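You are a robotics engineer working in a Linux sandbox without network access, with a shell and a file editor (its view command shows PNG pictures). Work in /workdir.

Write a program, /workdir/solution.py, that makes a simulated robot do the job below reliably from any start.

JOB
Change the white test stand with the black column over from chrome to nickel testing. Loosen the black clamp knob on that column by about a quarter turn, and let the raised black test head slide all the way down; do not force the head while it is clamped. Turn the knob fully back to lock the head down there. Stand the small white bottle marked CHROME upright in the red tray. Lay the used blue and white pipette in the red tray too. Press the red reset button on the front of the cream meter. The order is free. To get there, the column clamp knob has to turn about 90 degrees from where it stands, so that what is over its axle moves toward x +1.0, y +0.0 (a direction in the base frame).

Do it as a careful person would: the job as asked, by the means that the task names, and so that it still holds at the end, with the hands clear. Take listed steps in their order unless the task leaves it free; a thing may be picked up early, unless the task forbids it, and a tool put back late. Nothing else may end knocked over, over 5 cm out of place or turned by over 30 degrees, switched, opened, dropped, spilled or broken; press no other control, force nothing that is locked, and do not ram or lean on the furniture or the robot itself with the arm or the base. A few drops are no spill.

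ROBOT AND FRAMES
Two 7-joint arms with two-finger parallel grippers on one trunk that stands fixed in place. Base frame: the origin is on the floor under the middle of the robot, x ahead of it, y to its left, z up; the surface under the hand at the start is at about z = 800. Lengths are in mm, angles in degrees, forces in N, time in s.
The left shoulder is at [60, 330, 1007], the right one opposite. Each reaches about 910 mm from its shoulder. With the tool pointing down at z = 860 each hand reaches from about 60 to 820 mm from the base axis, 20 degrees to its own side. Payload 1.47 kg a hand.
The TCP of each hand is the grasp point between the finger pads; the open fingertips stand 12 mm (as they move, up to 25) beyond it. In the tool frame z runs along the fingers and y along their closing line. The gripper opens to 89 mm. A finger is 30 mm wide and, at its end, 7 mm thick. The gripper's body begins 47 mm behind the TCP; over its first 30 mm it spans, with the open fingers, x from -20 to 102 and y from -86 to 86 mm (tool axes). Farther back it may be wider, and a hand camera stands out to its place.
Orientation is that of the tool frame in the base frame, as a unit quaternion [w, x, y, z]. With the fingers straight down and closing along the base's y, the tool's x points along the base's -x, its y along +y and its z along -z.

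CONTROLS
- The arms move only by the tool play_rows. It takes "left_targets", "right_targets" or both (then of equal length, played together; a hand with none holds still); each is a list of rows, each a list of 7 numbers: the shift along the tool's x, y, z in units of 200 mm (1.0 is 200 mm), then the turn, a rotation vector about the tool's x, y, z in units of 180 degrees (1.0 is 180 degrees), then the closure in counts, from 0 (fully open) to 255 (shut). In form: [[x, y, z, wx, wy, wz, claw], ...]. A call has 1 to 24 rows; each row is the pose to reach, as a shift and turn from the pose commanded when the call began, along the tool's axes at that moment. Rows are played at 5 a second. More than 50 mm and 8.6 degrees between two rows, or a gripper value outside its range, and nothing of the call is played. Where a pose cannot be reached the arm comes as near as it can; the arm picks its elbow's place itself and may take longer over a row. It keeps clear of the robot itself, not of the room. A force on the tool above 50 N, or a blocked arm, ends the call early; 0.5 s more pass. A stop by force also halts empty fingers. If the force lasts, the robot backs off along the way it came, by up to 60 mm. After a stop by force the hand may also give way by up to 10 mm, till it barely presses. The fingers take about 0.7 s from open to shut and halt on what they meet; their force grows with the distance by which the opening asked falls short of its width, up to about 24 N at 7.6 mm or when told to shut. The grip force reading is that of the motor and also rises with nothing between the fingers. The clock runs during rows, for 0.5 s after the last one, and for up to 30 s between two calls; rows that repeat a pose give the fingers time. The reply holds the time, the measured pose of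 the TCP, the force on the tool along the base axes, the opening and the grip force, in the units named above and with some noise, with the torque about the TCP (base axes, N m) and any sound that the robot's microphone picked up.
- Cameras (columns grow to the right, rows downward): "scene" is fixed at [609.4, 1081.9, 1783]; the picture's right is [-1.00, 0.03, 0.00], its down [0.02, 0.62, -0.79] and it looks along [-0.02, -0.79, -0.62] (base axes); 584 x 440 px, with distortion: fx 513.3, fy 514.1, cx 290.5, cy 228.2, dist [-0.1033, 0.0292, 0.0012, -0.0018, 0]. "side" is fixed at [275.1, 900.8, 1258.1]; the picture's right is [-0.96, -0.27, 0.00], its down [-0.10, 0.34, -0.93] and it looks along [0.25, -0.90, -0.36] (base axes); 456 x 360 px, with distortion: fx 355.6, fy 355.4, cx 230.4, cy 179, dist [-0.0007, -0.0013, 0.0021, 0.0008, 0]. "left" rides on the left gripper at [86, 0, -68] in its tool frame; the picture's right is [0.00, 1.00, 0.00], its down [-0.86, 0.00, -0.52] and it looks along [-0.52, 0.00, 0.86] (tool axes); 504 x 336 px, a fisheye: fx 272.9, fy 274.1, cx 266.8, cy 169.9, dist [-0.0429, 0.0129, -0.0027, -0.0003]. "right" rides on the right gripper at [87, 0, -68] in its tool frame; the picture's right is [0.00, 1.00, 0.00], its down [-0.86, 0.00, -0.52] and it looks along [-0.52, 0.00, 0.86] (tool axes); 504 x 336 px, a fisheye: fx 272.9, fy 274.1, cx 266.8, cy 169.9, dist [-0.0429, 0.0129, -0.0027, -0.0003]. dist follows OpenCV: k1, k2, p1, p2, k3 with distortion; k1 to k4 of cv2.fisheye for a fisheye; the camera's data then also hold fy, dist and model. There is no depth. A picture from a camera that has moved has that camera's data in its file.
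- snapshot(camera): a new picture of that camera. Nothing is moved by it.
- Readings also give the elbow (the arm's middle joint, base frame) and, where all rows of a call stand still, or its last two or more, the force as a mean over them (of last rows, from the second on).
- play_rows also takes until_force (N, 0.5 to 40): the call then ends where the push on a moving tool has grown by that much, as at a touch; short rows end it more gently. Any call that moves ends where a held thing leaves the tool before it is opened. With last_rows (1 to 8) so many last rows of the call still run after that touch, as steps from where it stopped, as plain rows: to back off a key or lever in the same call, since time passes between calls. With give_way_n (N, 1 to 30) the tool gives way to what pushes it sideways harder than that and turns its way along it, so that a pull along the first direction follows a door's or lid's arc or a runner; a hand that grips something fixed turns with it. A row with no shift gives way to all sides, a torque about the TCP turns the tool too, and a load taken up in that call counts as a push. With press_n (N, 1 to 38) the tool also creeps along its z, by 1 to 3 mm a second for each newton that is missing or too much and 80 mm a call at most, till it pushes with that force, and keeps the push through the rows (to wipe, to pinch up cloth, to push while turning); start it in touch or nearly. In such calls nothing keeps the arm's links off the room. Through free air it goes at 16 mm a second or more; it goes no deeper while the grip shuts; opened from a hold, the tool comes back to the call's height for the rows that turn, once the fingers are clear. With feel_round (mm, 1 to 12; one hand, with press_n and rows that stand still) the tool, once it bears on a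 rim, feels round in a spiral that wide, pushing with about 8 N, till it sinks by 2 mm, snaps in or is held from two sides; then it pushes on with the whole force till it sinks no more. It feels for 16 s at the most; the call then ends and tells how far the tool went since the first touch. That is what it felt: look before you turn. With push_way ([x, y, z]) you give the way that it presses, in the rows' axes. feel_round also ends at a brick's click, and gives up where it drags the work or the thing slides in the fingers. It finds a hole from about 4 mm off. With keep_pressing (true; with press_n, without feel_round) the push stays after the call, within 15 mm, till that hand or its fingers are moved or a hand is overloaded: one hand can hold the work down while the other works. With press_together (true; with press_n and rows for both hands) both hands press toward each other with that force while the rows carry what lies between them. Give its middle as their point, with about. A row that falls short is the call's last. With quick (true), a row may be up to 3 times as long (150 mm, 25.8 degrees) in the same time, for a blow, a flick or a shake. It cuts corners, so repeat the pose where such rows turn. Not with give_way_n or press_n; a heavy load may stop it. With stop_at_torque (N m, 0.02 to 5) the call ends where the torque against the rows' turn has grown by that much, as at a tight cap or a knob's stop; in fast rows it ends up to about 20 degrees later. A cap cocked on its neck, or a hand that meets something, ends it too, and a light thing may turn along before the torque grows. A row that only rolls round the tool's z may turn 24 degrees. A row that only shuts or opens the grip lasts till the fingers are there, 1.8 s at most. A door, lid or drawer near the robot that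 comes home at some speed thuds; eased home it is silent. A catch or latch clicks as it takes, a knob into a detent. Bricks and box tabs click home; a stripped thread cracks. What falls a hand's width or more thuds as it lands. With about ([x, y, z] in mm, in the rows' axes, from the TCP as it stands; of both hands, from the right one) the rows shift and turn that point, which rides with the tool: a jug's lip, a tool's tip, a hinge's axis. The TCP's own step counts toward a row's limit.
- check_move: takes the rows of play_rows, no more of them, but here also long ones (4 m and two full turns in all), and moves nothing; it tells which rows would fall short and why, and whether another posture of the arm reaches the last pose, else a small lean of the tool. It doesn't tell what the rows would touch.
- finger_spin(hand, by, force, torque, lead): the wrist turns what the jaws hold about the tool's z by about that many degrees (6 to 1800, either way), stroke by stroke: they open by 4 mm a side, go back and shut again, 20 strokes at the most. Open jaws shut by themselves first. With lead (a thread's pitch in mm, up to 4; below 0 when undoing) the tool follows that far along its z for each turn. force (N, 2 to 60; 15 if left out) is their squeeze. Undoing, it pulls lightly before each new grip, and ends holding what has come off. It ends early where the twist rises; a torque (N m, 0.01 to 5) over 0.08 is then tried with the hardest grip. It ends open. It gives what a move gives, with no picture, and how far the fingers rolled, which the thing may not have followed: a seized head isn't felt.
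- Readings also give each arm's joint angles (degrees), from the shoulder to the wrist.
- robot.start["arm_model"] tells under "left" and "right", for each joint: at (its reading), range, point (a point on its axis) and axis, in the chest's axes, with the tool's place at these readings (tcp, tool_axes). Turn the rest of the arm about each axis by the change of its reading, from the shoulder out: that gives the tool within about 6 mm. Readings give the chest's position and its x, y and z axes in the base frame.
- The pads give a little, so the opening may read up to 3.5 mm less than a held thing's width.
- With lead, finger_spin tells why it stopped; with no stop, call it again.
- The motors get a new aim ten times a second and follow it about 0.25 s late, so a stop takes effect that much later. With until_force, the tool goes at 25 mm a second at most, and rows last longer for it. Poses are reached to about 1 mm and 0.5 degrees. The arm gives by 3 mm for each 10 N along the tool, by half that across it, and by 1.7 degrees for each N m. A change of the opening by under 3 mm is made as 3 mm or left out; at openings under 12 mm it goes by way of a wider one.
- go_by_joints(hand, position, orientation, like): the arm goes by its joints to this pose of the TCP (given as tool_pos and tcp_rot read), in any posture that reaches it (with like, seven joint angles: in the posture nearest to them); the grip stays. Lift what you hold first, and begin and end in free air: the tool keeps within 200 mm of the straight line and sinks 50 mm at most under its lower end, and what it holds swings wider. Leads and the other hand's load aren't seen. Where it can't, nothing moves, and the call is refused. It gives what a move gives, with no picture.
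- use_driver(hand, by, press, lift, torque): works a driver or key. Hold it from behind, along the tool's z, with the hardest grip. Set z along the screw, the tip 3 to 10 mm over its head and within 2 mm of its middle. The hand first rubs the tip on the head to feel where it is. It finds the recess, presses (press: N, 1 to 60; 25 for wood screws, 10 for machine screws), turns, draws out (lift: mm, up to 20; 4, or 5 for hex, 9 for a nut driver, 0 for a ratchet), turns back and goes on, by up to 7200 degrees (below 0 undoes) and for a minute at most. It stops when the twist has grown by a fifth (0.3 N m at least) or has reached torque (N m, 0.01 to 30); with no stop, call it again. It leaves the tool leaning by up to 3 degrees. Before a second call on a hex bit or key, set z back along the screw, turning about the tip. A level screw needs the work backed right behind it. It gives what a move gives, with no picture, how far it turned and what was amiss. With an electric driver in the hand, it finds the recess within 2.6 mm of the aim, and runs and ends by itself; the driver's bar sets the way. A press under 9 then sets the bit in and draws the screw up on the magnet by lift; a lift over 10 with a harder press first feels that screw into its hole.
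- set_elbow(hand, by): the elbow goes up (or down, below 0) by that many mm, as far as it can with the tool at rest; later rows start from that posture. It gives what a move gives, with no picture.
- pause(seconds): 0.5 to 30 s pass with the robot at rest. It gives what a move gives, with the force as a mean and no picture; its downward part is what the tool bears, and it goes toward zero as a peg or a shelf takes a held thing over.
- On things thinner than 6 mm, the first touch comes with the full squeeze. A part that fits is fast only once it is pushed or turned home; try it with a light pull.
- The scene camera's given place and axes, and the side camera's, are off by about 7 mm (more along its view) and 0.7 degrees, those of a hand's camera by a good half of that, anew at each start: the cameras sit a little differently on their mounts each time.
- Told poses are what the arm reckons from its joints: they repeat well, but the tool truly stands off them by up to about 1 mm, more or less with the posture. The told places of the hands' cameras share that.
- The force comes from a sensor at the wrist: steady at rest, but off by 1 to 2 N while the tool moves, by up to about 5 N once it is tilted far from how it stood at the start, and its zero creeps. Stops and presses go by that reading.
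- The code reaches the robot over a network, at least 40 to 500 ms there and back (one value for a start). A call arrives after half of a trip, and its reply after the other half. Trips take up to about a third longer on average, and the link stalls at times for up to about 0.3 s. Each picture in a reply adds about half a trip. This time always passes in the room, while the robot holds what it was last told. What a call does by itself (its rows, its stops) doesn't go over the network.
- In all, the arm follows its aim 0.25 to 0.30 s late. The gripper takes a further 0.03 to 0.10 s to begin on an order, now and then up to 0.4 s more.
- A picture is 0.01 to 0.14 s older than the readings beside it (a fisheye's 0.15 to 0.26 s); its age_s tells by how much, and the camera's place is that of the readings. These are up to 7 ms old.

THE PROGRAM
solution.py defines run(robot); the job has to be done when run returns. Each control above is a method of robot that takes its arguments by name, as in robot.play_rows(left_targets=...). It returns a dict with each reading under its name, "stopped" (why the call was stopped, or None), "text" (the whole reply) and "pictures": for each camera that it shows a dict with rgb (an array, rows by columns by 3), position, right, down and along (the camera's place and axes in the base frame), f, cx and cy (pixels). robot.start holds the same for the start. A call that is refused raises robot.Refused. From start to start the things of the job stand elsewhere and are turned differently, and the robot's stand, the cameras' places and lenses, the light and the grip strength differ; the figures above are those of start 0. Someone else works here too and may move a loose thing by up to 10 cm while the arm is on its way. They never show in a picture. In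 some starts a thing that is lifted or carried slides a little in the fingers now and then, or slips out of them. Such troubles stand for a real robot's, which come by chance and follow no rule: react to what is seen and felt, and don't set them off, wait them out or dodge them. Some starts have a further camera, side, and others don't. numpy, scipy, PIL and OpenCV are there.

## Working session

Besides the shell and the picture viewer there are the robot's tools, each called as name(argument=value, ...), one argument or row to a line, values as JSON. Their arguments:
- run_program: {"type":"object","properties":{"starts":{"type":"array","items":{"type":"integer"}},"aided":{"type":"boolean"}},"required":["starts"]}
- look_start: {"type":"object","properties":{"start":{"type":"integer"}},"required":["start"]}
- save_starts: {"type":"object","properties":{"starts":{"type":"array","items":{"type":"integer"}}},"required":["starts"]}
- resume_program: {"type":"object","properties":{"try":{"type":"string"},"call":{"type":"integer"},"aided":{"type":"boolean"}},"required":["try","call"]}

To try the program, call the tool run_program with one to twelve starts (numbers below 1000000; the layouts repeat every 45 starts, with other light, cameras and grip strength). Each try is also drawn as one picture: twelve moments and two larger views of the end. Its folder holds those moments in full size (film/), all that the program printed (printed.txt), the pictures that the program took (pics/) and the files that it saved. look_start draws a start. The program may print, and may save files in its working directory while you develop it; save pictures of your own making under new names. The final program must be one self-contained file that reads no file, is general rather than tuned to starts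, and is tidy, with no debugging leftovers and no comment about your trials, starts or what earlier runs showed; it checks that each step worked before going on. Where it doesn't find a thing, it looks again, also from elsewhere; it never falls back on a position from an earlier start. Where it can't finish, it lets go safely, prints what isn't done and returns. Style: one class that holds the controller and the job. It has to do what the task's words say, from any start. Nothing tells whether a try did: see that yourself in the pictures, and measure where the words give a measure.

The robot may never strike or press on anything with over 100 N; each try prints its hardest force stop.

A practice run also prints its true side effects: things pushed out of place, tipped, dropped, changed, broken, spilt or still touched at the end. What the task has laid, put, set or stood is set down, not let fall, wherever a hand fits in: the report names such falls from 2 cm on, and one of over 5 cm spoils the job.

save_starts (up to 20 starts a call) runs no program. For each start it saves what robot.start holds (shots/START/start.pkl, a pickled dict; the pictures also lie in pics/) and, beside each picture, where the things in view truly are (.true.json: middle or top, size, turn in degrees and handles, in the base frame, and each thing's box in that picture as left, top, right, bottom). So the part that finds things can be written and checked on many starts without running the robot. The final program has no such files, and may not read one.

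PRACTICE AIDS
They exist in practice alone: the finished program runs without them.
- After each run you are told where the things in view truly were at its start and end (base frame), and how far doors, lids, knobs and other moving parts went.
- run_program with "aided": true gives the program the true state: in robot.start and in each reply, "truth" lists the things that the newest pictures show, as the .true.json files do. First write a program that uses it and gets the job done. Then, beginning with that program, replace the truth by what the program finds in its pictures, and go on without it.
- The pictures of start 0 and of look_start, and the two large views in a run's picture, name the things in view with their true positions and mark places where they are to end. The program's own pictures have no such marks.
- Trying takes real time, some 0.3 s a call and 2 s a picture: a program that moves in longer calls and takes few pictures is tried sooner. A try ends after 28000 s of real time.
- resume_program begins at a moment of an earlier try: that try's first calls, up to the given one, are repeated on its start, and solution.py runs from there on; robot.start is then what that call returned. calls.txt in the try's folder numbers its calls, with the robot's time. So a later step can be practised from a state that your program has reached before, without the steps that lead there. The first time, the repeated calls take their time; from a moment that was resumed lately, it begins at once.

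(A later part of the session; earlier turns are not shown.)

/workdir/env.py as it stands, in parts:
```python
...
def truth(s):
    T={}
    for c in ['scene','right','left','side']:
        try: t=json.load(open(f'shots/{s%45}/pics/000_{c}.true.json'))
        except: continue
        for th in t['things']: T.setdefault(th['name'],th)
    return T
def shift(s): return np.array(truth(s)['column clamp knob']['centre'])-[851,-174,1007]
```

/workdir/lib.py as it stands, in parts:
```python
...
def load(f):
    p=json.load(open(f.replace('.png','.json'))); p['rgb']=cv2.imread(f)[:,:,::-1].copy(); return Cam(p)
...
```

```bash
cd /workdir && ls -la && cat lib.py
```

```text
total 116
drwxr-xr-x  7 agent agent 4096 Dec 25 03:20 .
drwxr-xr-x 22 root  root  4096 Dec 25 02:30 ..
-rw-r--r--  1 agent agent 1121 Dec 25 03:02 armview.py
-rw-r--r--  1 agent agent 2284 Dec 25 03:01 ba.py
-rw-r--r--  1 agent agent 2233 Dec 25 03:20 ba2.py
-rw-r--r--  1 agent agent 1391 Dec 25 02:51 e1.py
-rw-r--r--  1 agent agent  877 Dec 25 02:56 e2.py
-rw-r--r--  1 agent agent 1387 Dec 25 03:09 e3.py
-rw-r--r--  1 agent agent 1657 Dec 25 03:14 e4.py
-rw-r--r--  1 agent agent  342 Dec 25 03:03 env.py
-rw-r--r--  1 agent agent 3113 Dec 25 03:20 fing.py
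-rw-r--r--  1 agent agent 1420 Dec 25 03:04 kn.py
-rw-r--r--  1 agent agent 5931 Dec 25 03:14 lib.py
-rw-r--r--  1 agent agent  708 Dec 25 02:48 mont.py
-rw-r--r--  1 agent agent 1197 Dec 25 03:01 mounts.pkl
-rw-r--r--  1 agent agent 2233 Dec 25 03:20 mounts2.pkl
drwxr-xr-x  2 agent agent 4096 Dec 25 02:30 pics
-rw-r--r--  1 agent agent 4205 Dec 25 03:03 plan.py
drwxr-xr-x  9 agent agent 4096 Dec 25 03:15 runs
drwxr-xr-x 47 agent agent 4096 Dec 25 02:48 shots
-rw-r--r--  1 agent agent 9008 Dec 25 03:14 solution.py
drwxr-xr-x  3 agent agent 4096 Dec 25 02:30 start0
-rw-r--r--  1 agent agent 1248 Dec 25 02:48 tab.py
drwxr-xr-x  2 agent agent 4096 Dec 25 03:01 v
-rw-r--r--  1 agent agent  992 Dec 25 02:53 zoom.py
import numpy as np, cv2, pickle, json
from scipy.spatial.transform import Rotation as Rot
np.set_printoptions(precision=1, suppress=True, linewidth=160)
def unit(v):
    v=np.asarray(v,float); return v/np.linalg.norm(v,axis=-1,keepdims=True)
def quat2R(q): return Rot.from_quat([q[1],q[2],q[3],q[0]]).as_matrix()
def R2quat(R):
    q=Rot.from_matrix(R).as_quat(); return [float(q[3]),float(q[0]),float(q[1]),float(q[2])]
def rot(axis,deg): return Rot.from_rotvec(unit(axis)*np.radians(deg)).as_matrix()
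def frame(z,x):
    z=unit(z); x=np.asarray(x,float); x=unit(x-z*(x@z)); return np.column_stack([x,np.cross(z,x),z])
DOWN=np.array([[-1.,0,0],[0,1,0],[0,0,-1]])
CAM_P=np.array([86.,0,-68]); CAM_R=np.column_stack([[0,1,0],unit([-0.856,0,-0.517]),unit([-0.517,0,0.856])])
def look_pose(cam,target,down):
    a=unit(np.asarray(target,float)-cam); d=np.asarray(down,float); d=unit(d-a*(a@d)); C=np.column_stack([np.cross(d,a),d,a])
    R=C@CAM_R.T
    return np.asarray(cam,float)-R@CAM_P,R
class Cam:
    def __init__(s,p):
        s.rgb=p.get('rgb'); s.pos=np.array(p['position'],float)
        M=np.column_stack([p['right'],p['down'],p['along']]).astype(float); u,_,v=np.linalg.svd(M); s.R=u@v
        s.K=np.array([[p['f'],0,p['cx']],[0,p.get('fy',p['f']),p['cy']],[0,0,1.]]); s.d=np.array(p.get('dist',[0]*5),float); s.fish=p.get('model')=='fisheye'
    def project(s,P):
        P=np.asarray(P,float); Q=(P-s.pos)@s.R; x,y,z=Q[...,0],Q[...,1],Q[...,2]; d=s.d
        if s.fish:
            r=np.hypot(x,y)+1e-9; t=np.arctan2(r,z); t2=t*t; k=t*(1+t2*(d[0]+t2*(d[1]+t2*(d[2]+t2*d[3]))))/r; a,b=x*k,y*k
        else:
            x,y=x/z,y/z; r2=x*x+y*y; k=1+r2*(d[0]+r2*(d[1]+r2*d[4])); a=x*k+2*d[2]*x*y+d[3]*(r2+2*x*x); b=y*k+d[2]*(r2+2*y*y)+2*d[3]*x*y
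        return np.stack([s.K[0,0]*a+s.K[0,2],s.K[1,1]*b+s.K[1,2]],-1)
    def rays(s,uv):
        uv=np.asarray(uv,float); sh=uv.shape[:-1]; uv=uv.reshape(-1,2)
        if s.fish:
            a=(uv[:,0]-s.K[0,2])/s.K[0,0]; b=(uv[:,1]-s.K[1,2])/s.K[1,1]; td=np.hypot(a,b)+1e-9; t=td.copy(); d=s.d
            for _ in range(12):
                t2=t*t; t=td/(1+t2*(d[0]+t2*(d[1]+t2*(d[2]+t2*d[3]))))
            v=np.stack([a/td*np.sin(t),b/td*np.sin(t),np.cos(t)],-1)
        else:
            n=cv2.undistortPoints(uv.reshape(-1,1,2),s.K,s.d).reshape(-1,2); v=unit(np.c_[n,np.ones(len(n))])
        return (v@s.R.T).reshape(sh+(3,))
    def on_z(s,uv,z):
        r=s.rays(uv); return s.pos+r*((z-s.pos[2])/r[...,2])[...,None]
def load(f):
    p=json.load(open(f.replace('.png','.json'))); p['rgb']=cv2.imread(f)[:,:,::-1].copy(); return Cam(p)
def tri(cams,uvs):
    A=np.zeros((3,3)); b=np.zeros(3)
    for c,uv in zip(cams,uvs):
        r=c.rays(np.array(uv,float)); M=np.eye(3)-np.outer(r,r); A+=M; b+=M@c.pos
    P=np.linalg.solve(A,b); return P,[float(np.linalg.norm(c.project(P)-uv)) for c,uv in zip(cams,uvs)]
class Arm:
    def __init__(s,start,hand):
        m=start['arm_model'][hand]; s.at=np.array(m['at']); s.range=np.array(m['range']); o=np.array([0,0,1007.])
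        s.pt=np.array(m['point'])+o; s.ax=unit(m['axis']); s.tcp=np.array(m['tcp'])+o; s.R0=np.array(m['tool_axes']).T
    def fk(s,q):
        R=np.eye(3); t=np.zeros(3); pts=[]; axs=[]
        for i in range(7):
            p=R@s.pt[i]+t; a=R@s.ax[i]; pts.append(p); axs.append(a)
            Q=Rot.from_rotvec(a*np.radians(q[i]-s.at[i])).as_matrix(); R=Q@R; t=Q@(t-p)+p
        return R@s.tcp+t,R@s.R0,np.array(pts),np.array(axs)
    def ik(s,p,R,q0,n=80,pull=None):
        q=np.array(q0,float)
        for it in range(n):
            P,Rc,pts,axs=s.fk(q); e=np.r_[p-P,200*Rot.from_matrix(R@Rc.T).as_rotvec()]
            if np.linalg.norm(e)<0.2: break
            J=np.r_[np.cross(axs,P-pts).T,200*axs.T]
            dq=np.degrees(J.T@np.linalg.solve(J@J.T+100*np.eye(6),e)); dq*=min(1,15/np.abs(dq).max())
            q=np.clip(q+dq,s.range[:,0]+3,s.range[:,1]-3)
        return q,float(np.linalg.norm(e))
class Ctl:
    def __init__(s,robot):
        s.r=robot; s.last=robot.start; s.claw={'left':0,'right':0}
    def pose(s,h): return np.array(s.last[h+'_tool_pos'],float),quat2R(s.last[h+'_tcp_rot'])
    def rows(s,h,poses,claw=None):
        p0,R0=s.pose(h); c=s.claw[h] if claw is None else claw
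        return [[*map(float,R0.T@(p-p0)/200),*map(float,Rot.from_matrix(R0.T@R).as_rotvec()/np.pi),c] for p,R in poses]
    def play(s,h,poses,**k):
        s.last=s.r.play_rows(**{h+'_targets':s.rows(h,poses)},**k)
        if s.last['stopped']: print('  stopped:',s.last['stopped'])
        return s.last
    def line(s,h,p,R=None,step=40,astep=7.5):
        p0,R0=s.pose(h); R=R0 if R is None else R; p=np.asarray(p,float); w=Rot.from_matrix(R0.T@R).as_rotvec()
        n=int(max(1,np.ceil(np.linalg.norm(p-p0)/step),np.ceil(np.degrees(np.linalg.norm(w))/astep)))
        return [(p0+(p-p0)*i/n,R0@Rot.from_rotvec(w*i/n).as_matrix()) for i in range(1,n+1)]
    def move(s,h,p,R=None,step=40,astep=7.5,**k):
        L=s.line(h,p,R,step,astep)
        for i in range(0,len(L),20):
            s.play(h,L[i:i+20],**k)
            if s.last['stopped']: break
        P,Rc=s.pose(h); e=np.linalg.norm(P-L[-1][0]); a=np.degrees(Rot.from_matrix(Rc.T@L[-1][1]).magnitude())
        if e>3 or a>2: print('  move short',h,round(e,1),round(a,1),P)
        return s.last
    def grip(s,h,c):
        s.claw[h]=c; s.last=s.r.play_rows(**{h+'_targets':[[0,0,0,0,0,0,c]]}); return s.last
    def joints(s,h,p,R,like=None):
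        k={} if like is None else {'like':[float(v) for v in like]}
        s.last=s.r.go_by_joints(hand=h,position=[float(v) for v in p],orientation=R2quat(R),**k); return s.last
    def snap(s,h):
        r=s.r.snapshot(camera=h); return Cam(r['pictures'][h])
    def show(s,h,tag='',q=False):
        l=s.last; print(tag,'t',l['time_s'],'p',l[h+'_tool_pos'],'F',l[h+'_force'],'M',l[h+'_moment'],'w',l[h+'_gripper_width'],l[h+'_gripper_force'],l[h+'_joint angles'] if q else '')
```

```bash
cd /workdir && cat plan.py && cat kn.py && cat e3.py && cat fing.py && cat env.py
```

```text
from env import *
def rodr(a,t):
    x,y,z=a; c,s=np.cos(t),np.sin(t); C=1-c
    return np.array([[c+x*x*C,x*y*C-z*s,x*z*C+y*s],[y*x*C+z*s,c+y*y*C,y*z*C-x*s],[z*x*C-y*s,z*y*C+x*s,c+z*z*C]])
def logR(R):
    v=np.array([R[2,1]-R[1,2],R[0,2]-R[2,0],R[1,0]-R[0,1]])/2; s=np.linalg.norm(v); c=(np.trace(R)-1)/2
    return v if s<1e-9 else v/s*np.arctan2(s,c)
def fk(s,q):
    R=np.eye(3); t=np.zeros(3); pts=np.empty((7,3)); axs=np.empty((7,3)); d=np.radians(np.asarray(q)-s.at)
    for i in range(7):
        p=R@s.pt[i]+t; a=R@s.ax[i]; pts[i]=p; axs[i]=a; Q=rodr(a,d[i]); R=Q@R; t=Q@(t-p)+p
    return R@s.tcp+t,R@s.R0,pts,axs
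def ik(s,p,R,q0,n=40):
    q=np.array(q0,float)
    for it in range(n):
        P,Rc,pts,axs=fk(s,q); e=np.r_[p-P,200*logR(R@Rc.T)]
        if np.linalg.norm(e)<0.3: break
        J=np.r_[np.cross(axs,P-pts).T,200*axs.T]
        dq=np.degrees(J.T@np.linalg.solve(J@J.T+100*np.eye(6),e)); dq*=min(1,12/np.abs(dq).max())
        q=np.clip(q+dq,s.range[:,0]+2,s.range[:,1]-2); q[3]=max(q[3],20)
    return q,float(np.linalg.norm(e))
def spheres(A,q,w=40):
    P,R,pt,ax=fk(A,q)
    T=np.array([[0,w/2+25,-45,20],[0,-w/2-25,-45,20],[0,30,-72,28],[0,-30,-72,28],[0,22,-110,38],[0,-22,-110,38],[0,0,-150,40],[0,0,-195,42],[0,0,-247,45],[-42,8,-102,27],[-42,-8,-102,27],[88,0,-70,24],[60,0,-100,12]])
    S=[np.c_[P+T[:,:3]@R.T,T[:,3]]]
    W=pt[5]; f=ax[4]*np.sign(ax[4]@(W-pt[3])); a=ax[5]
    S.append([[*(W-t*f+o*a),r] for t,o,r in ((0,0,46),(0,58,44),(60,60,42),(120,45,42),(180,5,46),(260,0,50),(340,0,55))])
    S.append([[*pt[3],75]])
    return np.vstack(S)
def boxdist(S,lo,hi):
    return np.linalg.norm(np.maximum(0,np.maximum(lo-S[:,:3],S[:,:3]-hi)),axis=1)-S[:,3]
def boxes(d,drop):
    B={'plate':((612,-320,800),(875,-80,838)),'spanner':((660,-350,800),(715,-90,865)),'meter1':((622,-62,800),(700,224,904)),'meter2':((700,-62,800),(790,224,894)),'meter3':((790,-62,800),(880,224,882)),'mknobs':((610,-46,850),(630,44,880)),
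       'column':((844,-211,836),(858,-197,1093)),'arm':((718,-230,997-drop),(860,-222,1019-drop)),'motor':((693,-287,992-drop),(763,-228,1062-drop)),'pin':((718,-260,1060-drop),(732,-248,1087-drop)),'cell':((665,-270,945-drop),(750,-238,980-drop)),
       'nickel':((530,-302,800),(574,-258,897)),'beak':((510,-470,800),(566,-358,865)),'bench':((340,-1500,700),(1100,1500,800)),'machine':((355,-870,800),(900,-640,1560))}
    return {k:(np.array(a)+d,np.array(b)+d) for k,(a,b) in B.items()}
def clear(A,q,B,w=40):
    S=spheres(A,q,w); r=[(boxdist(S,*b).min(),k,int(boxdist(S,*b).argmin())) for k,b in B.items()]; return min(r)
def kframe(th,lam):
    th,lam=np.radians([th,lam]); u=np.array([np.cos(th),0,-np.sin(th)]); y=np.array([0,1.,0])
    return frame(np.cos(lam)*u-np.sin(lam)*y,np.sin(lam)*u+np.cos(lam)*y)
GRIP=np.array([-8,0,12.])
def kpose(K,th,lam):
    R=kframe(th,lam); return K-R@GRIP,R
if __name__=='__main__':
    st=pickle.load(open('shots/0/start.pkl','rb')); A=Arm(st,'right'); rng=np.random.default_rng(0)
    for d in ([0,100,0],[0,0,0],[-100,0,0],[-100,100,0]):
      d=np.array(d); K=np.array([851,-173,1007.])+d
      for lam in (10,20):
        res=[]
        for tr in range(60):
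            q0=rng.uniform([-60,-40,-100,40,-170,10,-170],[100,60,100,120,170,120,170])
            q,e=ik(A,*kpose(K,35,lam),q0,80)
            if e>0.5: continue
            out=[]; qq=q.copy()
            for drop in (0,90):
                B=boxes(d,drop); Kd=K-[0,0,drop]
                if drop:
                    for z in (30,60,90): qq,e=ik(A,*kpose(K-[0,0,z],35,lam),qq)
                r=[]
                for sg in (-1,1):
                    q1=qq.copy(); th=35; why=''
                    while True:
                        q2,e=ik(A,*kpose(Kd,th+5*sg,lam),q1); c=clear(A,q2,B)
                        if e>0.5 or c[0]<8 or np.abs(q2-q1).max()>25 or q2[3]<28: why='reach' if e>0.5 or q2[3]<28 else (c[1]+str(c[2]) if c[0]<8 else 'fast'); break
                        q1=q2; th+=5*sg
                    r+= [th,why]
                out.append(r)
            res.append((min(out[1][2],out[0][2])-out[1][0],out,q))
        res.sort(key=lambda r:-r[0]); print(d,lam)
        for r in res[:3]: print('  ',r[1],r[2].round())
def kframe(th,lam=10):
    th,lam=np.radians([th,lam]); u=np.array([np.cos(th),0,-np.sin(th)]); y=np.array([0,1.,0])
    return frame(np.cos(lam)*u-np.sin(lam)*y,np.sin(lam)*u+np.cos(lam)*y)
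GRIP=np.array([-7,0,11.])
def kpose(K,th,back=0,side=0):
    R=kframe(th); return K-R@(GRIP+[0,0,back])+[0,side,0],R
def state(c,tag):
    r=c.r.snapshot(camera='scene'); T=r['truth']; T=T['things'] if isinstance(T,dict) else T; T={t['name']:t for t in T}; l=c.last
    g=lambda n: T[n]['now'] if n in T else None
    print(tag,'t',l['time_s'],'knob',g('column clamp knob'),'head',g('test head'),'p',l['right_tool_pos'],'F',l['right_force'],'M',l['right_moment'],'w',l['right_gripper_width'],l['right_gripper_force'],l['stopped'] or '',[x for x in l['text'].split('\n') if 'sound' in x or 'hear' in x] or '')
    return T
def turn(c,deg,step=3,**k):
    a=kframe(0).T@[0,1,0]; n=int(np.ceil(abs(deg)/step))
    rows=[[0,0,0,*map(float,a*deg*i/n/180),c.claw['right']] for i in range(1,n+1)]
    c.last=c.r.play_rows(right_targets=rows+[rows[-1]]*2,about=[float(v) for v in GRIP],**k)
def shift(c,d,step=5,**k):
    R=c.pose('right')[1]; d=R.T@np.array(d,float); n=int(np.ceil(np.linalg.norm(d)/step))
    rows=[[*map(float,d*i/n/200),0,0,0,c.claw['right']] for i in range(1,n+1)]
    c.last=c.r.play_rows(right_targets=rows+[rows[-1]]*2,**k)
def still(c,n=3): c.last=c.r.play_rows(right_targets=[[0,0,0,0,0,0,c.claw['right']]]*n)
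def run(robot):
    c=Ctl(robot); h='right'
    c.move('left',[300,400,1200],DOWN)
    K=np.array([851.,-173,1007])
    p,R=kpose(K,35,150); c.joints(h,p+[0,0,60],R,like=[20,20,0,100,-60,25,-25])
    c.grip(h,140)
    c.move(h,*kpose(K,0,70))
    c.move(h,*kpose(K,0),step=10); still(c)
    c.grip(h,255); turn(c,45); state(c,'turn')
    c.grip(h,140)
    c.move(h,*kpose(K,0),step=5,astep=5); still(c)
    c.grip(h,255); turn(c,45); state(c,'turn')
    shift(c,[0,0,-80],step=5,until_force=8); still(c); state(c,'down')
    for i in range(7):
        shift(c,[0,0,-2],step=1); state(c,'down')
        if c.last['right_force'][2]>8: break
    shift(c,[0,0,1],step=1); state(c,'up')
    turn(c,-35); state(c,'turn')
    K=K-[0,0,90]
    c.grip(h,140); still(c); state(c,'open');c.snap(h)
    c.move(h,*kpose(K,45),step=5,astep=5); still(c)
    c.grip(h,255); turn(c,-35); state(c,'turn')
    c.grip(h,140)
    c.move(h,*kpose(K,45),step=5,astep=5); still(c)
    c.grip(h,255); state(c,'shut')
    turn(c,-33,step=1.5,stop_at_torque=0.25); state(c,'turn'); print(np.degrees(np.arcsin(-c.pose(h)[1][2,2]/np.cos(np.radians(10))))); still(c); state(c,'still')
    turn(c,-3,step=1.5); state(c,'turn')
    turn(c,-3,step=1.5); state(c,'turn')
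    c.grip(h,140); still(c); state(c,'open')
    c.move(h,*kpose(K,30,60,10),step=10); c.snap(h)
    c.move(h,*kpose(K,35,150,10),step=10); c.snap(h)
from lib import *
from scipy.optimize import least_squares
from scipy.ndimage import map_coordinates
def outline(m,half=44.45):
    zt,xw,zt2,y1,y2,xn=m; A=[];T=[];N=[]
    for s in (-1,1):
        for a,b,out,n in (((-9,half,zt),(8,half,zt),(0,0,1),8),((-xw,half,-12),(-xw,half,4),(-1,0,0),8),((xn,half+2.3,zt2),(xn,half+4.3,zt2),(0,0,1),3),((xn,half+y1,-3),(xn,half+y1,7),(0,1,0),6),((xn,half+y2,-23),(xn,half+y2,-9),(0,1,0),7)):
            f=np.array([1,s,1]); A+=list(np.linspace(a,b,n)*f); T+=[unit(np.subtract(b,a))*f]*n; N+=[np.array(out)*f]*n
    return np.array(A),np.array(T),np.array(N)
def samp(im,uv): return map_coordinates(im,[uv[...,1],uv[...,0]],order=1,mode='nearest')
def normals(c,A,T,N):
    u=c.project(A); t=unit(c.project(A+T*.1)-u); n=np.stack([t[:,1],-t[:,0]],1); n*=np.sign(np.sum(n*(c.project(A+N*.1)-u),1))[:,None]; return u,n
def edges(g,u,n,w=4):
    s=np.arange(-w,w+.01,.25); P=samp(g,u[:,None]+s[None,:,None]*n[:,None]); d=np.maximum(np.diff(P,axis=1),0); sm=(s[1:]+s[:-1])/2
    d=np.maximum(d-0.3*d.max(1,keepdims=True),0); return u+n*((d*sm).sum(1)/(d.sum(1)+1e-6))[:,None],P[:,-1]-P[:,0]
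def calib(pics,m,pos0=np.array([86,0,-68.9])):
    g=np.mean([p['rgb'].astype(np.float32).mean(2) for p in pics],0); c=Cam(pics[0]); c.pos=pos0.copy(); c.R=CAM_R.copy()
    A,T,N=outline(m); u,n=normals(c,A,T,N); lg=np.log(cv2.GaussianBlur(g,(0,0),1.2)+10)
    G=np.stack(np.meshgrid(*[np.arange(-14,14.1,1.)]*3),-1).reshape(-1,3); U=c.project(A[::2]-G[:,None])
    sc=np.minimum(samp(lg,U+2*n[::2])-samp(lg,U-2*n[::2]),0.6).mean(1); x=np.r_[G[sc.argmax()],0,0,0,0]
    def setc(x): c.pos=pos0+x[:3]; c.R=CAM_R@Rot.from_rotvec(np.radians(x[3:6])).as_matrix()
    for it in range(3):
        setc(x); u,n=normals(c,A,T,N); e,k=edges(g,u,n); ok=k>20
        def res(x):
            setc(x); return np.r_[(np.sum((c.project(A)-e)*n,1)+x[6])[ok],x[3:6]*1.5,x[6]*.3]
        s=least_squares(res,x,loss='soft_l1',f_scale=0.3); x=s.x
    setc(x); return c.pos,c.R,x,np.std(s.fun[:-4]),(e,n,ok)
if __name__=='__main__':
    M=pickle.load(open('mounts.pkl','rb')); m=np.array([10.6,14.7,9.4,6.3,7.2,15.]); data=[]
    for s in (0,4,9):
        D=pickle.load(open(f'runs/005_start{s}/cal.pkl','rb'))
        for h in ('right','left'): data.append((M[s,h],[o[2] for o in D if o[0]==h]))
    E=[calib(p,m)[4] for _,p in data]
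    def res(v):
        A=outline(np.r_[v[:5],15])[0]; out=[]
        for i,((pos,R),p) in enumerate(data):
            x=v[5+7*i:12+7*i]; c=Cam(p[0]); c.pos=pos+x[:3]; c.R=R@Rot.from_rotvec(np.radians(x[3:6])).as_matrix(); e,n,ok=E[i]
            out+=[(np.sum((c.project(A)-e)*n,1)+x[6])[ok],x[:3]*.5,x[3:6]*4,[x[6]*.5]]
        return np.concatenate(out)
    s=least_squares(res,np.r_[m[:5],np.zeros(42)],loss='soft_l1',f_scale=.3); m=np.r_[s.x[:5],15]; print(np.round(m,2).tolist(),np.std(s.fun))
    for (pos,R),p in data:
        for q in (p,p[:3]):
            P,Rc,x,sd,_=calib(q,m); Q=np.array([[-7,0,11.],[-40,0,100],[-90,0,200]]); c1=Cam(p[0]); c1.pos,c1.R=pos,R
            err=(P+((Q-pos)@R)@Rc.T)-Q
            print(P,pos,x[3:],'%.2f'%sd,'err',err.ravel())
from lib import *
def truth(s):
    T={}
    for c in ['scene','right','left','side']:
        try: t=json.load(open(f'shots/{s%45}/pics/000_{c}.true.json'))
        except: continue
        for th in t['things']: T.setdefault(th['name'],th)
    return T
def shift(s): return np.array(truth(s)['column clamp knob']['centre'])-[851,-174,1007]
```

```bash
cd /workdir && cat e4.py zoom.py tab.py mont.py; ls runs runs/*/ | head -80; python3 -c "
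import json
t=json.load(open('shots/0/pics/000_scene.true.json'))
print(json.dumps(t)[:6000])"
```

```text
def T(c):
    r=c.r.snapshot(camera='right'); T=r['truth']; T=T['things'] if isinstance(T,dict) else T; return {t['name']:t for t in T}
def run(robot):
    c=Ctl(robot); h='right'
    c.move('left',[300,450,1200],DOWN)
    B=np.array([437.,-163,847]); N=np.array([452.,-280,847])
    for tgt,yaws in ((B,(0,-45,-90,-135,-180,-225,-270,-315)),):
        for yaw in yaws:
            R=rot([0,0,1],yaw)@rot([0,1,0],-12)@DOWN
            cam=tgt+rot([0,0,1],yaw)@[-105,0,70]
            if yaw==0: c.move(h,cam-R@CAM_P+[0,0,80],R)
            p=cam-R@CAM_P; p[2]=max(p[2],930)
            c.move(h,p,R); still(c,2); c.snap(h)
    c.move(h,[400,-170,1050])
    c.joints(h,[400,-200,1100],DOWN,like=robot.start['right_joint angles'])
    for yaw in (-10,-30):
        R=rot([0,0,1],yaw)@rot([0,1,0],-40)@DOWN; cam=N+rot([0,0,1],yaw)@[-135,0,45]
        c.move(h,cam-R@CAM_P+[0,0,40],R); c.move(h,cam-R@CAM_P,R); still(c,2); c.snap(h); c.show(h)
    c.move(h,[400,-200,1050],DOWN)
    b=np.array([522.,-9,864]); n=unit([0.99,-0.03,-0.13])
    R=rot([0,1,0],-32)@DOWN; tip=np.array([-14,0,21.5])
    c.move(h,b-60*n-R@tip+[0,0,80],R); c.move(h,b-60*n-R@tip+[0,0,20],R); still(c,2); print(T(c).get('reset button'))
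    c.grip(h,255); c.move(h,b-12*n-R@tip+[0,1.5,0],R,step=10); still(c); c.show(h); c.snap(h)
    for i in range(12):
        shift(c,n*(8 if i==0 else 1),step=1); c.show(h); print(T(c).get('reset button',{}).get('now'),[x for x in c.last['text'].split('\n') if not x.startswith(('left','right','chest','time'))])
        if c.last['right_force'][0]<-7: break
    shift(c,-n*30); c.grip(h,0); c.move(h,b-60*n-R@tip+[0,0,20],R); still(c,2); c.snap(h)
import sys,cv2,numpy as np
def zoom(f,x0,y0,w,h,k,gamma=1.0,grid=10):
    im=cv2.imread(f)[y0:y0+h,x0:x0+w]
    im=(255*(im/255.)**gamma).astype(np.uint8)
    im=cv2.resize(im,None,fx=k,fy=k,interpolation=cv2.INTER_CUBIC)
    if grid:
        for x in range((x0+grid-1)//grid*grid,x0+w,grid):
            X=int((x-x0+0.5)*k); cv2.line(im,(X,0),(X,8),(0,255,255),1); cv2.putText(im,str(x),(X-12,20),0,0.35,(0,255,255),1)
            for y in range((y0+grid-1)//grid*grid,y0+h,grid): cv2.circle(im,(X,int((y-y0+0.5)*k)),1,(0,255,255),-1)
        for y in range((y0+grid-1)//grid*grid,y0+h,grid):
            Y=int((y-y0+0.5)*k); cv2.putText(im,str(y),(0,Y+4),0,0.35,(0,255,255),1)
    return im
def tile(ims,cols):
    h=max(i.shape[0] for i in ims); w=max(i.shape[1] for i in ims); rows=(len(ims)+cols-1)//cols
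    M=np.zeros((rows*h,cols*w,3),np.uint8)
    for k,i in enumerate(ims): M[k//cols*h:k//cols*h+i.shape[0],k%cols*w:k%cols*w+i.shape[1]]=i if i.ndim==3 else i[...,None]
    return M
import json,pickle,glob
for s in range(45):
    T={}
    for c in ['scene','right','left','side']:
        try: t=json.load(open(f'shots/{s}/pics/000_{c}.true.json'))
        except: continue
        for th in t['things']: T.setdefault(th['name'],th)
    st=pickle.load(open(f'shots/{s}/start.pkl','rb'))
    g=lambda n,k='centre': [int(v) for v in T[n][k]] if n in T else None
    y=lambda n: int(T[n]['yaw']) if n in T else None
    print(s,'knob',g('column clamp knob'),T.get('column clamp knob',{}).get('axis'),'head',T.get('test head',{}).get('now'),'Cr',g('chrome electrolyte bottle'),y('chrome electrolyte bottle'),'Ni',g('nickel electrolyte bottle'),y('nickel electrolyte bottle'),'pip',g('pipette'),y('pipette'),'tray',g('reject tray','top'),y('reject tray'),'bal',g('balance knob'),T.get('balance knob',{}).get('axis'), list(st['pictures']))
    if s<45: names=set(T)
print(names)
for s in range(45):
    st=pickle.load(open(f'shots/{s}/start.pkl','rb'))
    print(s,st['left_tool_pos'],st['right_tool_pos'],st['left_tcp_rot'],st['right_tcp_rot'],st['chest position'],st['pictures']['scene']['position'],st['pictures']['scene']['rgb'].shape,st['pictures']['left']['rgb'].shape,st['pictures']['left']['f'],st['pictures']['left']['model'])
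import sys,cv2,numpy as np
def mont(files,out,cols,scale=1.0,labels=None):
    ims=[cv2.imread(f) for f in files]
    h=max(i.shape[0] for i in ims); w=max(i.shape[1] for i in ims)
    rows=(len(ims)+cols-1)//cols
    M=np.zeros((rows*h,cols*w,3),np.uint8)
    for k,i in enumerate(ims):
        i=i.copy()
        cv2.putText(i,(labels[k] if labels else files[k][-28:]),(3,14),0,0.5,(0,255,255),1)
        M[k//cols*h:k//cols*h+i.shape[0],k%cols*w:k%cols*w+i.shape[1]]=i
    if scale!=1: M=cv2.resize(M,None,fx=scale,fy=scale,interpolation=cv2.INTER_CUBIC if scale>1 else cv2.INTER_AREA)
    cv2.imwrite(out,M)
if __name__=='__main__':
    mont(sys.argv[4:],sys.argv[1],int(sys.argv[2]),float(sys.argv[3]))
runs:
004_start0
005_start0
005_start4
005_start9
006_start0
007_start0
008_start22

runs/004_start0/:
calls.txt
film
film.png
pics
printed.txt
solution.py

runs/005_start0/:
cal.pkl
calls.txt
film
film.png
pics
printed.txt
solution.py

runs/005_start4/:
cal.pkl
calls.txt
film
film.png
pics
printed.txt
solution.py

runs/005_start9/:
cal.pkl
calls.txt
film
film.png
pics
printed.txt
solution.py

runs/006_start0/:
calls.txt
film
film.png
pics
printed.txt
solution.py

runs/007_start0/:
calls.txt
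film
film.png
pics
printed.txt
solution.py

runs/008_start22/:
calls.txt
film
film.png
pics
printed.txt
solution.py
{"time_s": 0.0, "things": [{"name": "column clamp knob", "centre": [851.0, -174.0, 1007.0], "handles": [[851.0, -173.0, 1007.0]], "moves": "turns", "axis": [0.0, 1.0, 0.0], "pivot": [851.0, -185.0, 1007.0], "now": 0.0, "shut_open": [0.0, 180.0], "box": [190, 168, 198, 176]}, {"name": "test head", "centre": [770.0, -237.0, 1019.0], "handles": [[728.0, -256.0, 1027.0]], "moves": "slides", "axis": [0.0, 0.0, 1.0], "now": 90.0, "shut_open": [0.0, 100.0], "box": [186, 137, 249, 177]}, {"name": "chrome electrolyte bottle", "centre": [533.0, -157.0, 847.0], "size": [44.0, 44.0, 94.0], "yaw": 48.0, "tilt": 0, "foot_top_z": [800.0, 894.0], "box": [298, 204, 312, 234]}, {"name": "reject tray", "top": [485.0, 281.0, 804.0], "size": [264.0, 194.0], "yaw": 95.0}, {"name": "pipette", "centre": [550.0, -11.0, 810.0], "size": [205.0, 32.0, 22.0], "yaw": 89.0, "tilt": 0, "foot_top_z": [799.0, 822.0], "box": [297, 240, 309, 287]}, {"name": "bottle cap", "centre": [533.0, -157.0, 888.0], "size": [24.0, 24.0, 18.0], "yaw": 48.0, "tilt": 0, "foot_top_z": [879.0, 897.0]}, {"name": "bottle cap", "centre": [552.0, -280.0, 888.0], "size": [24.0, 24.0, 18.0], "yaw": -123.0, "tilt": 0, "foot_top_z": [879.0, 897.0]}, {"name": "nickel electrolyte bottle", "centre": [552.0, -280.0, 847.0], "size": [44.0, 44.0, 94.0], "yaw": -123.0, "tilt": 0, "foot_top_z": [800.0, 894.0], "box": [290, 182, 304, 211]}, {"name": "balance knob", "centre": [624.0, -33.0, 865.0], "handles": [[619.0, -33.0, 865.0]], "moves": "turns", "axis": [0.99, -0.03, -0.13], "pivot": [628.0, -33.0, 864.0], "now": 0.0, "shut_open": [-120.0, 120.0], "box": [272, 237, 279, 244]}, {"name": "test cell", "centre": [713.0, -254.0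, 971.0], "handles": [[728.0, -254.0, 1074.0]], "moves": "slides", "axis": [0.0, 0.0, 1.0], "now": -2.0, "shut_open": [-2.0, 4.0], "box": [231, 134, 258, 175]}, {"name": "end point knob", "centre": [625.0, 31.0, 863.0], "handles": [[621.0, 32.0, 864.0]], "moves": "turns", "axis": [0.99, -0.03, -0.13], "pivot": [630.0, 31.0, 863.0], "now": 0.0, "shut_open": [-60.0, 60.0], "box": [271, 252, 279, 260]}, {"name": "right tilt foot", "centre": [627.0, -43.0, 819.0], "moves": "turns", "axis": [-0.03, -1.0, 0.0], "pivot": [632.0, -43.0, 833.0], "now": -0.0, "shut_open": [0.0, 95.0]}]}
```

View /workdir/start0/pics/000_scene.png

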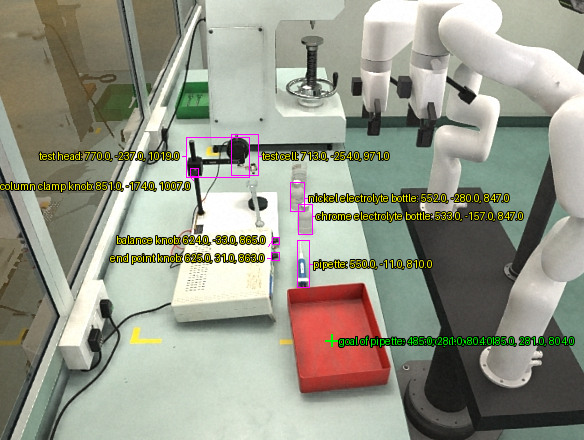

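View /workdir/start0/pics/000_right.png

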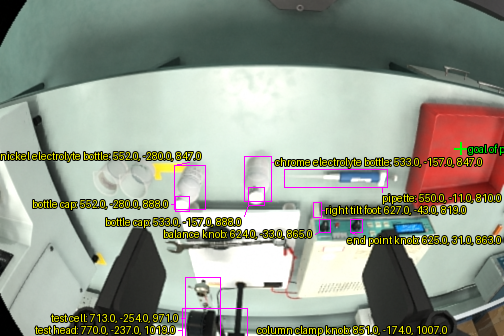

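```bash
cd /workdir && cat > tab2.py <<'E'
from env import *
for s in range(45):
    T=truth(s); st=pickle.load(open(f'shots/{s}/start.pkl','rb'))
    g=lambda n,k='centre': tuple(int(v) for v in T[n][k][:2]) if n in T else None
    y=lambda n: int(T[n]['yaw']) if n in T else None
    print(s,'d',shift(s)[:2].astype(int),'Cr',g('chrome electrolyte bottle'),y('chrome electrolyte bottle'),'pip',g('pipette'),y('pipette'),'tray',g('reject tray','top'),y('reject tray'),'L',np.round(st['left_tool_pos']).astype(int),'R',np.round(st['right_tool_pos']).astype(int))
E
python3 tab2.py
```

```text
0 d [0 0] Cr (533, -157) 48 pip (550, -11) 89 tray (485, 281) 95 L [ 306   94 1266] R [ 365 -142 1169]
1 d [  0 100] Cr (688, -372) 33 pip (470, -77) 1 tray (465, 290) -90 L [ 356  163 1196] R [ 363 -146 1193]
2 d [-50   0] Cr (399, -532) 87 pip (444, -134) 51 tray (415, 190) -90 L [ 316   53 1260] R [ 422 -277 1188]
3 d [0 0] Cr (667, -525) 21 pip (429, -90) 96 tray (463, 225) -82 L [ 378  101 1174] R [ 343 -188 1265]
4 d [-50 100] Cr (582, -420) -128 pip (396, 60) -127 tray (490, 480) 82 L [ 333  205 1216] R [ 363 -148 1189]
5 d [-50  50] Cr (473, -149) 107 pip (441, -30) 179 tray (400, 219) 88 L [ 368  132 1201] R [ 340 -193 1160]
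6 d [-50  50] Cr (595, -378) -112 pip (415, 0) 156 tray (482, 420) 167 L [ 357  162 1158] R [ 349 -177 1173]
7 d [0 0] Cr (498, -544) 94 pip (474, -92) -16 tray (476, 391) 10 L [ 384   80 1160] R [ 347 -182 1227]
8 d [-100   50] Cr (533, -450) -148 pip (346, -149) 95 tray (424, 437) -27 L [ 371  126 1238] R [ 369 -130 1175]
9 d [-100    0] Cr (289, -393) -86 pip (428, -71) -87 tray (365, 190) -90 L [ 316   56 1258] R [ 340 -194 1233]
10 d [-100   50] Cr (444, -95) 36 pip (386, 64) 30 tray (396, 404) -90 L [ 364  142 1251] R [ 357 -160 1232]
11 d [-100    0] Cr (308, -483) -91 pip (394, -101) -113 tray (358, 161) -92 L [ 387   61 1198] R [ 327 -215 1173]
12 d [-100    0] Cr (299, -325) 6 pip (382, -148) -94 tray (365, 190) -90 L [ 458   71 1166] R [ 324 -220 1219]
13 d [-50 100] Cr (353, -381) -27 pip (443, -16) -28 tray (393, 233) -85 L [ 365  142 1221] R [ 348 -180 1240]
14 d [-100   50] Cr (552, -437) -29 pip (407, 51) 179 tray (365, 240) -90 L [ 372  123 1163] R [ 363 -146 1186]
15 d [-50  50] Cr (379, -283) 173 pip (376, -67) -107 tray (402, 193) -85 L [ 376  108 1234] R [ 348 -177 1183]
16 d [0 0] Cr (452, -278) -52 pip (460, -77) -159 tray (484, 286) 84 L [ 376  109 1226] R [ 348 -180 1241]
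17 d [-50   0] Cr (370, -289) 129 pip (399, -143) -133 tray (415, 190) -90 L [ 305   99 1262] R [ 348 -180 1176]
18 d [-50   0] Cr (676, -479) -7 pip (455, -81) 141 tray (434, 343) 2 L [ 381   90 1196] R [ 360 -153 1182]
19 d [-50  50] Cr (365, -443) 66 pip (332, -44) 94 tray (399, 305) -101 L [ 357  161 1181] R [ 355 -166 1162]
20 d [-50 100] Cr (328, -99) -109 pip (465, 79) -95 tray (414, 398) 99 L [ 333  206 1240] R [ 295 -506 1251]
21 d [-100   50] Cr (297, -213) 3 pip (371, -34) -112 tray (365, 240) -90 L [ 376  109 1213] R [ 359 -157 1239]
22 d [-100    0] Cr (437, -163) -73 pip (378, -37) -163 tray (380, 379) -20 L [ 376  110 1169] R [ 350 -176 1186]
23 d [  0 100] Cr (403, -423) -69 pip (436, -98) 97 tray (451, 363) -77 L [ 367  138 1169] R [ 356 -162 1257]
24 d [-50 100] Cr (341, -342) -163 pip (334, -53) 101 tray (429, 515) -79 L [ 341  193 1161] R [ 294 -508 1256]
25 d [-50  50] Cr (679, -355) 78 pip (325, 9) 85 tray (431, 289) -97 L [ 358  160 1170] R [ 344 -190 1234]
26 d [ 0 50] Cr (544, -509) -171 pip (425, -109) 109 tray (465, 240) -90 L [ 366  138 1253] R [ 353 -169 1194]
27 d [-50  50] Cr (655, -401) 115 pip (389, -108) -150 tray (415, 240) -90 L [ 368  132 1229] R [ 330 -211 1214]
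28 d [0 0] Cr (705, -434) 51 pip (456, -169) 10 tray (468, 217) -111 L [ 379   99 1177] R [ 322 -223 1216]
29 d [-50  50] Cr (341, -390) -126 pip (356, -207) 62 tray (401, 301) 110 L [ 361  152 1193] R [ 350 -176 1251]
30 d [-50 100] Cr (363, -320) 144 pip (334, 16) -77 tray (440, 460) -9 L [ 360  156 1246] R [ 370 -125 1183]
31 d [-50  50] Cr (511, -493) -127 pip (386, -138) 65 tray (393, 155) 98 L [ 311   78 1259] R [ 352 -170 1236]
32 d [ 0 50] Cr (705, -429) -48 pip (466, -170) 95 tray (451, 198) -87 L [ 381   95 1184] R [ 345 -187 1172]
33 d [-50 100] Cr (390, -397) 45 pip (462, 34) -134 tray (406, 373) -111 L [ 362  150 1229] R [ 377 -106 1167]
34 d [-100    0] Cr (297, -395) -105 pip (310, -143) -63 tray (359, 250) 171 L [ 388   54 1237] R [ 346 -184 1199]
35 d [-100  100] Cr (455, -478) 121 pip (323, 99) 2 tray (346, 308) 91 L [ 369  130 1173] R [ 362 -151 1244]
36 d [-50   0] Cr (628, -508) -69 pip (440, -58) 171 tray (381, 145) 90 L [ 385   70 1167] R [ 332 -207 1200]
37 d [  0 100] Cr (422, -273) -94 pip (431, -21) 136 tray (539, 462) 10 L [ 398  237 1217] R [ 308  -89 1242]
38 d [-50  50] Cr (468, -62) -150 pip (371, -74) -83 tray (415, 304) 87 L [ 365  143 1234] R [ 356 -163 1218]
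39 d [-50 100] Cr (587, -395) -76 pip (406, 49) 41 tray (447, 321) 92 L [ 344  189 1218] R [ 352 -172 1205]
40 d [-50  50] Cr (507, -78) -135 pip (355, -67) 75 tray (380, 262) -92 L [ 353  168 1239] R [ 368 -132 1162]
41 d [  0 100] Cr (557, -448) 140 pip (431, 39) -72 tray (445, 351) -94 L [ 343  190 1227] R [ 277 -528 1234]
42 d [-100  100] Cr (293, -324) -34 pip (363, -81) -159 tray (373, 421) -92 L [ 365  144 1161] R [ 375 -112 1182]
43 d [-50  50] Cr (629, -350) 6 pip (370, 12) -28 tray (415, 375) -178 L [ 303  102 1253] R [ 353 -170 1234]
44 d [0 0] Cr (386, -214) 30 pip (442, -13) -98 tray (534, 421) 1 L [ 368  134 1243] R [ 354 -168 1223]
```

```bash
cd /workdir && python3 mont.py v/m1.png 2 1.3 shots/35/pics/000_scene.png shots/41/pics/000_right.png shots/24/pics/000_right.png shots/35/pics/000_right.png
```

```text
(no output)
```

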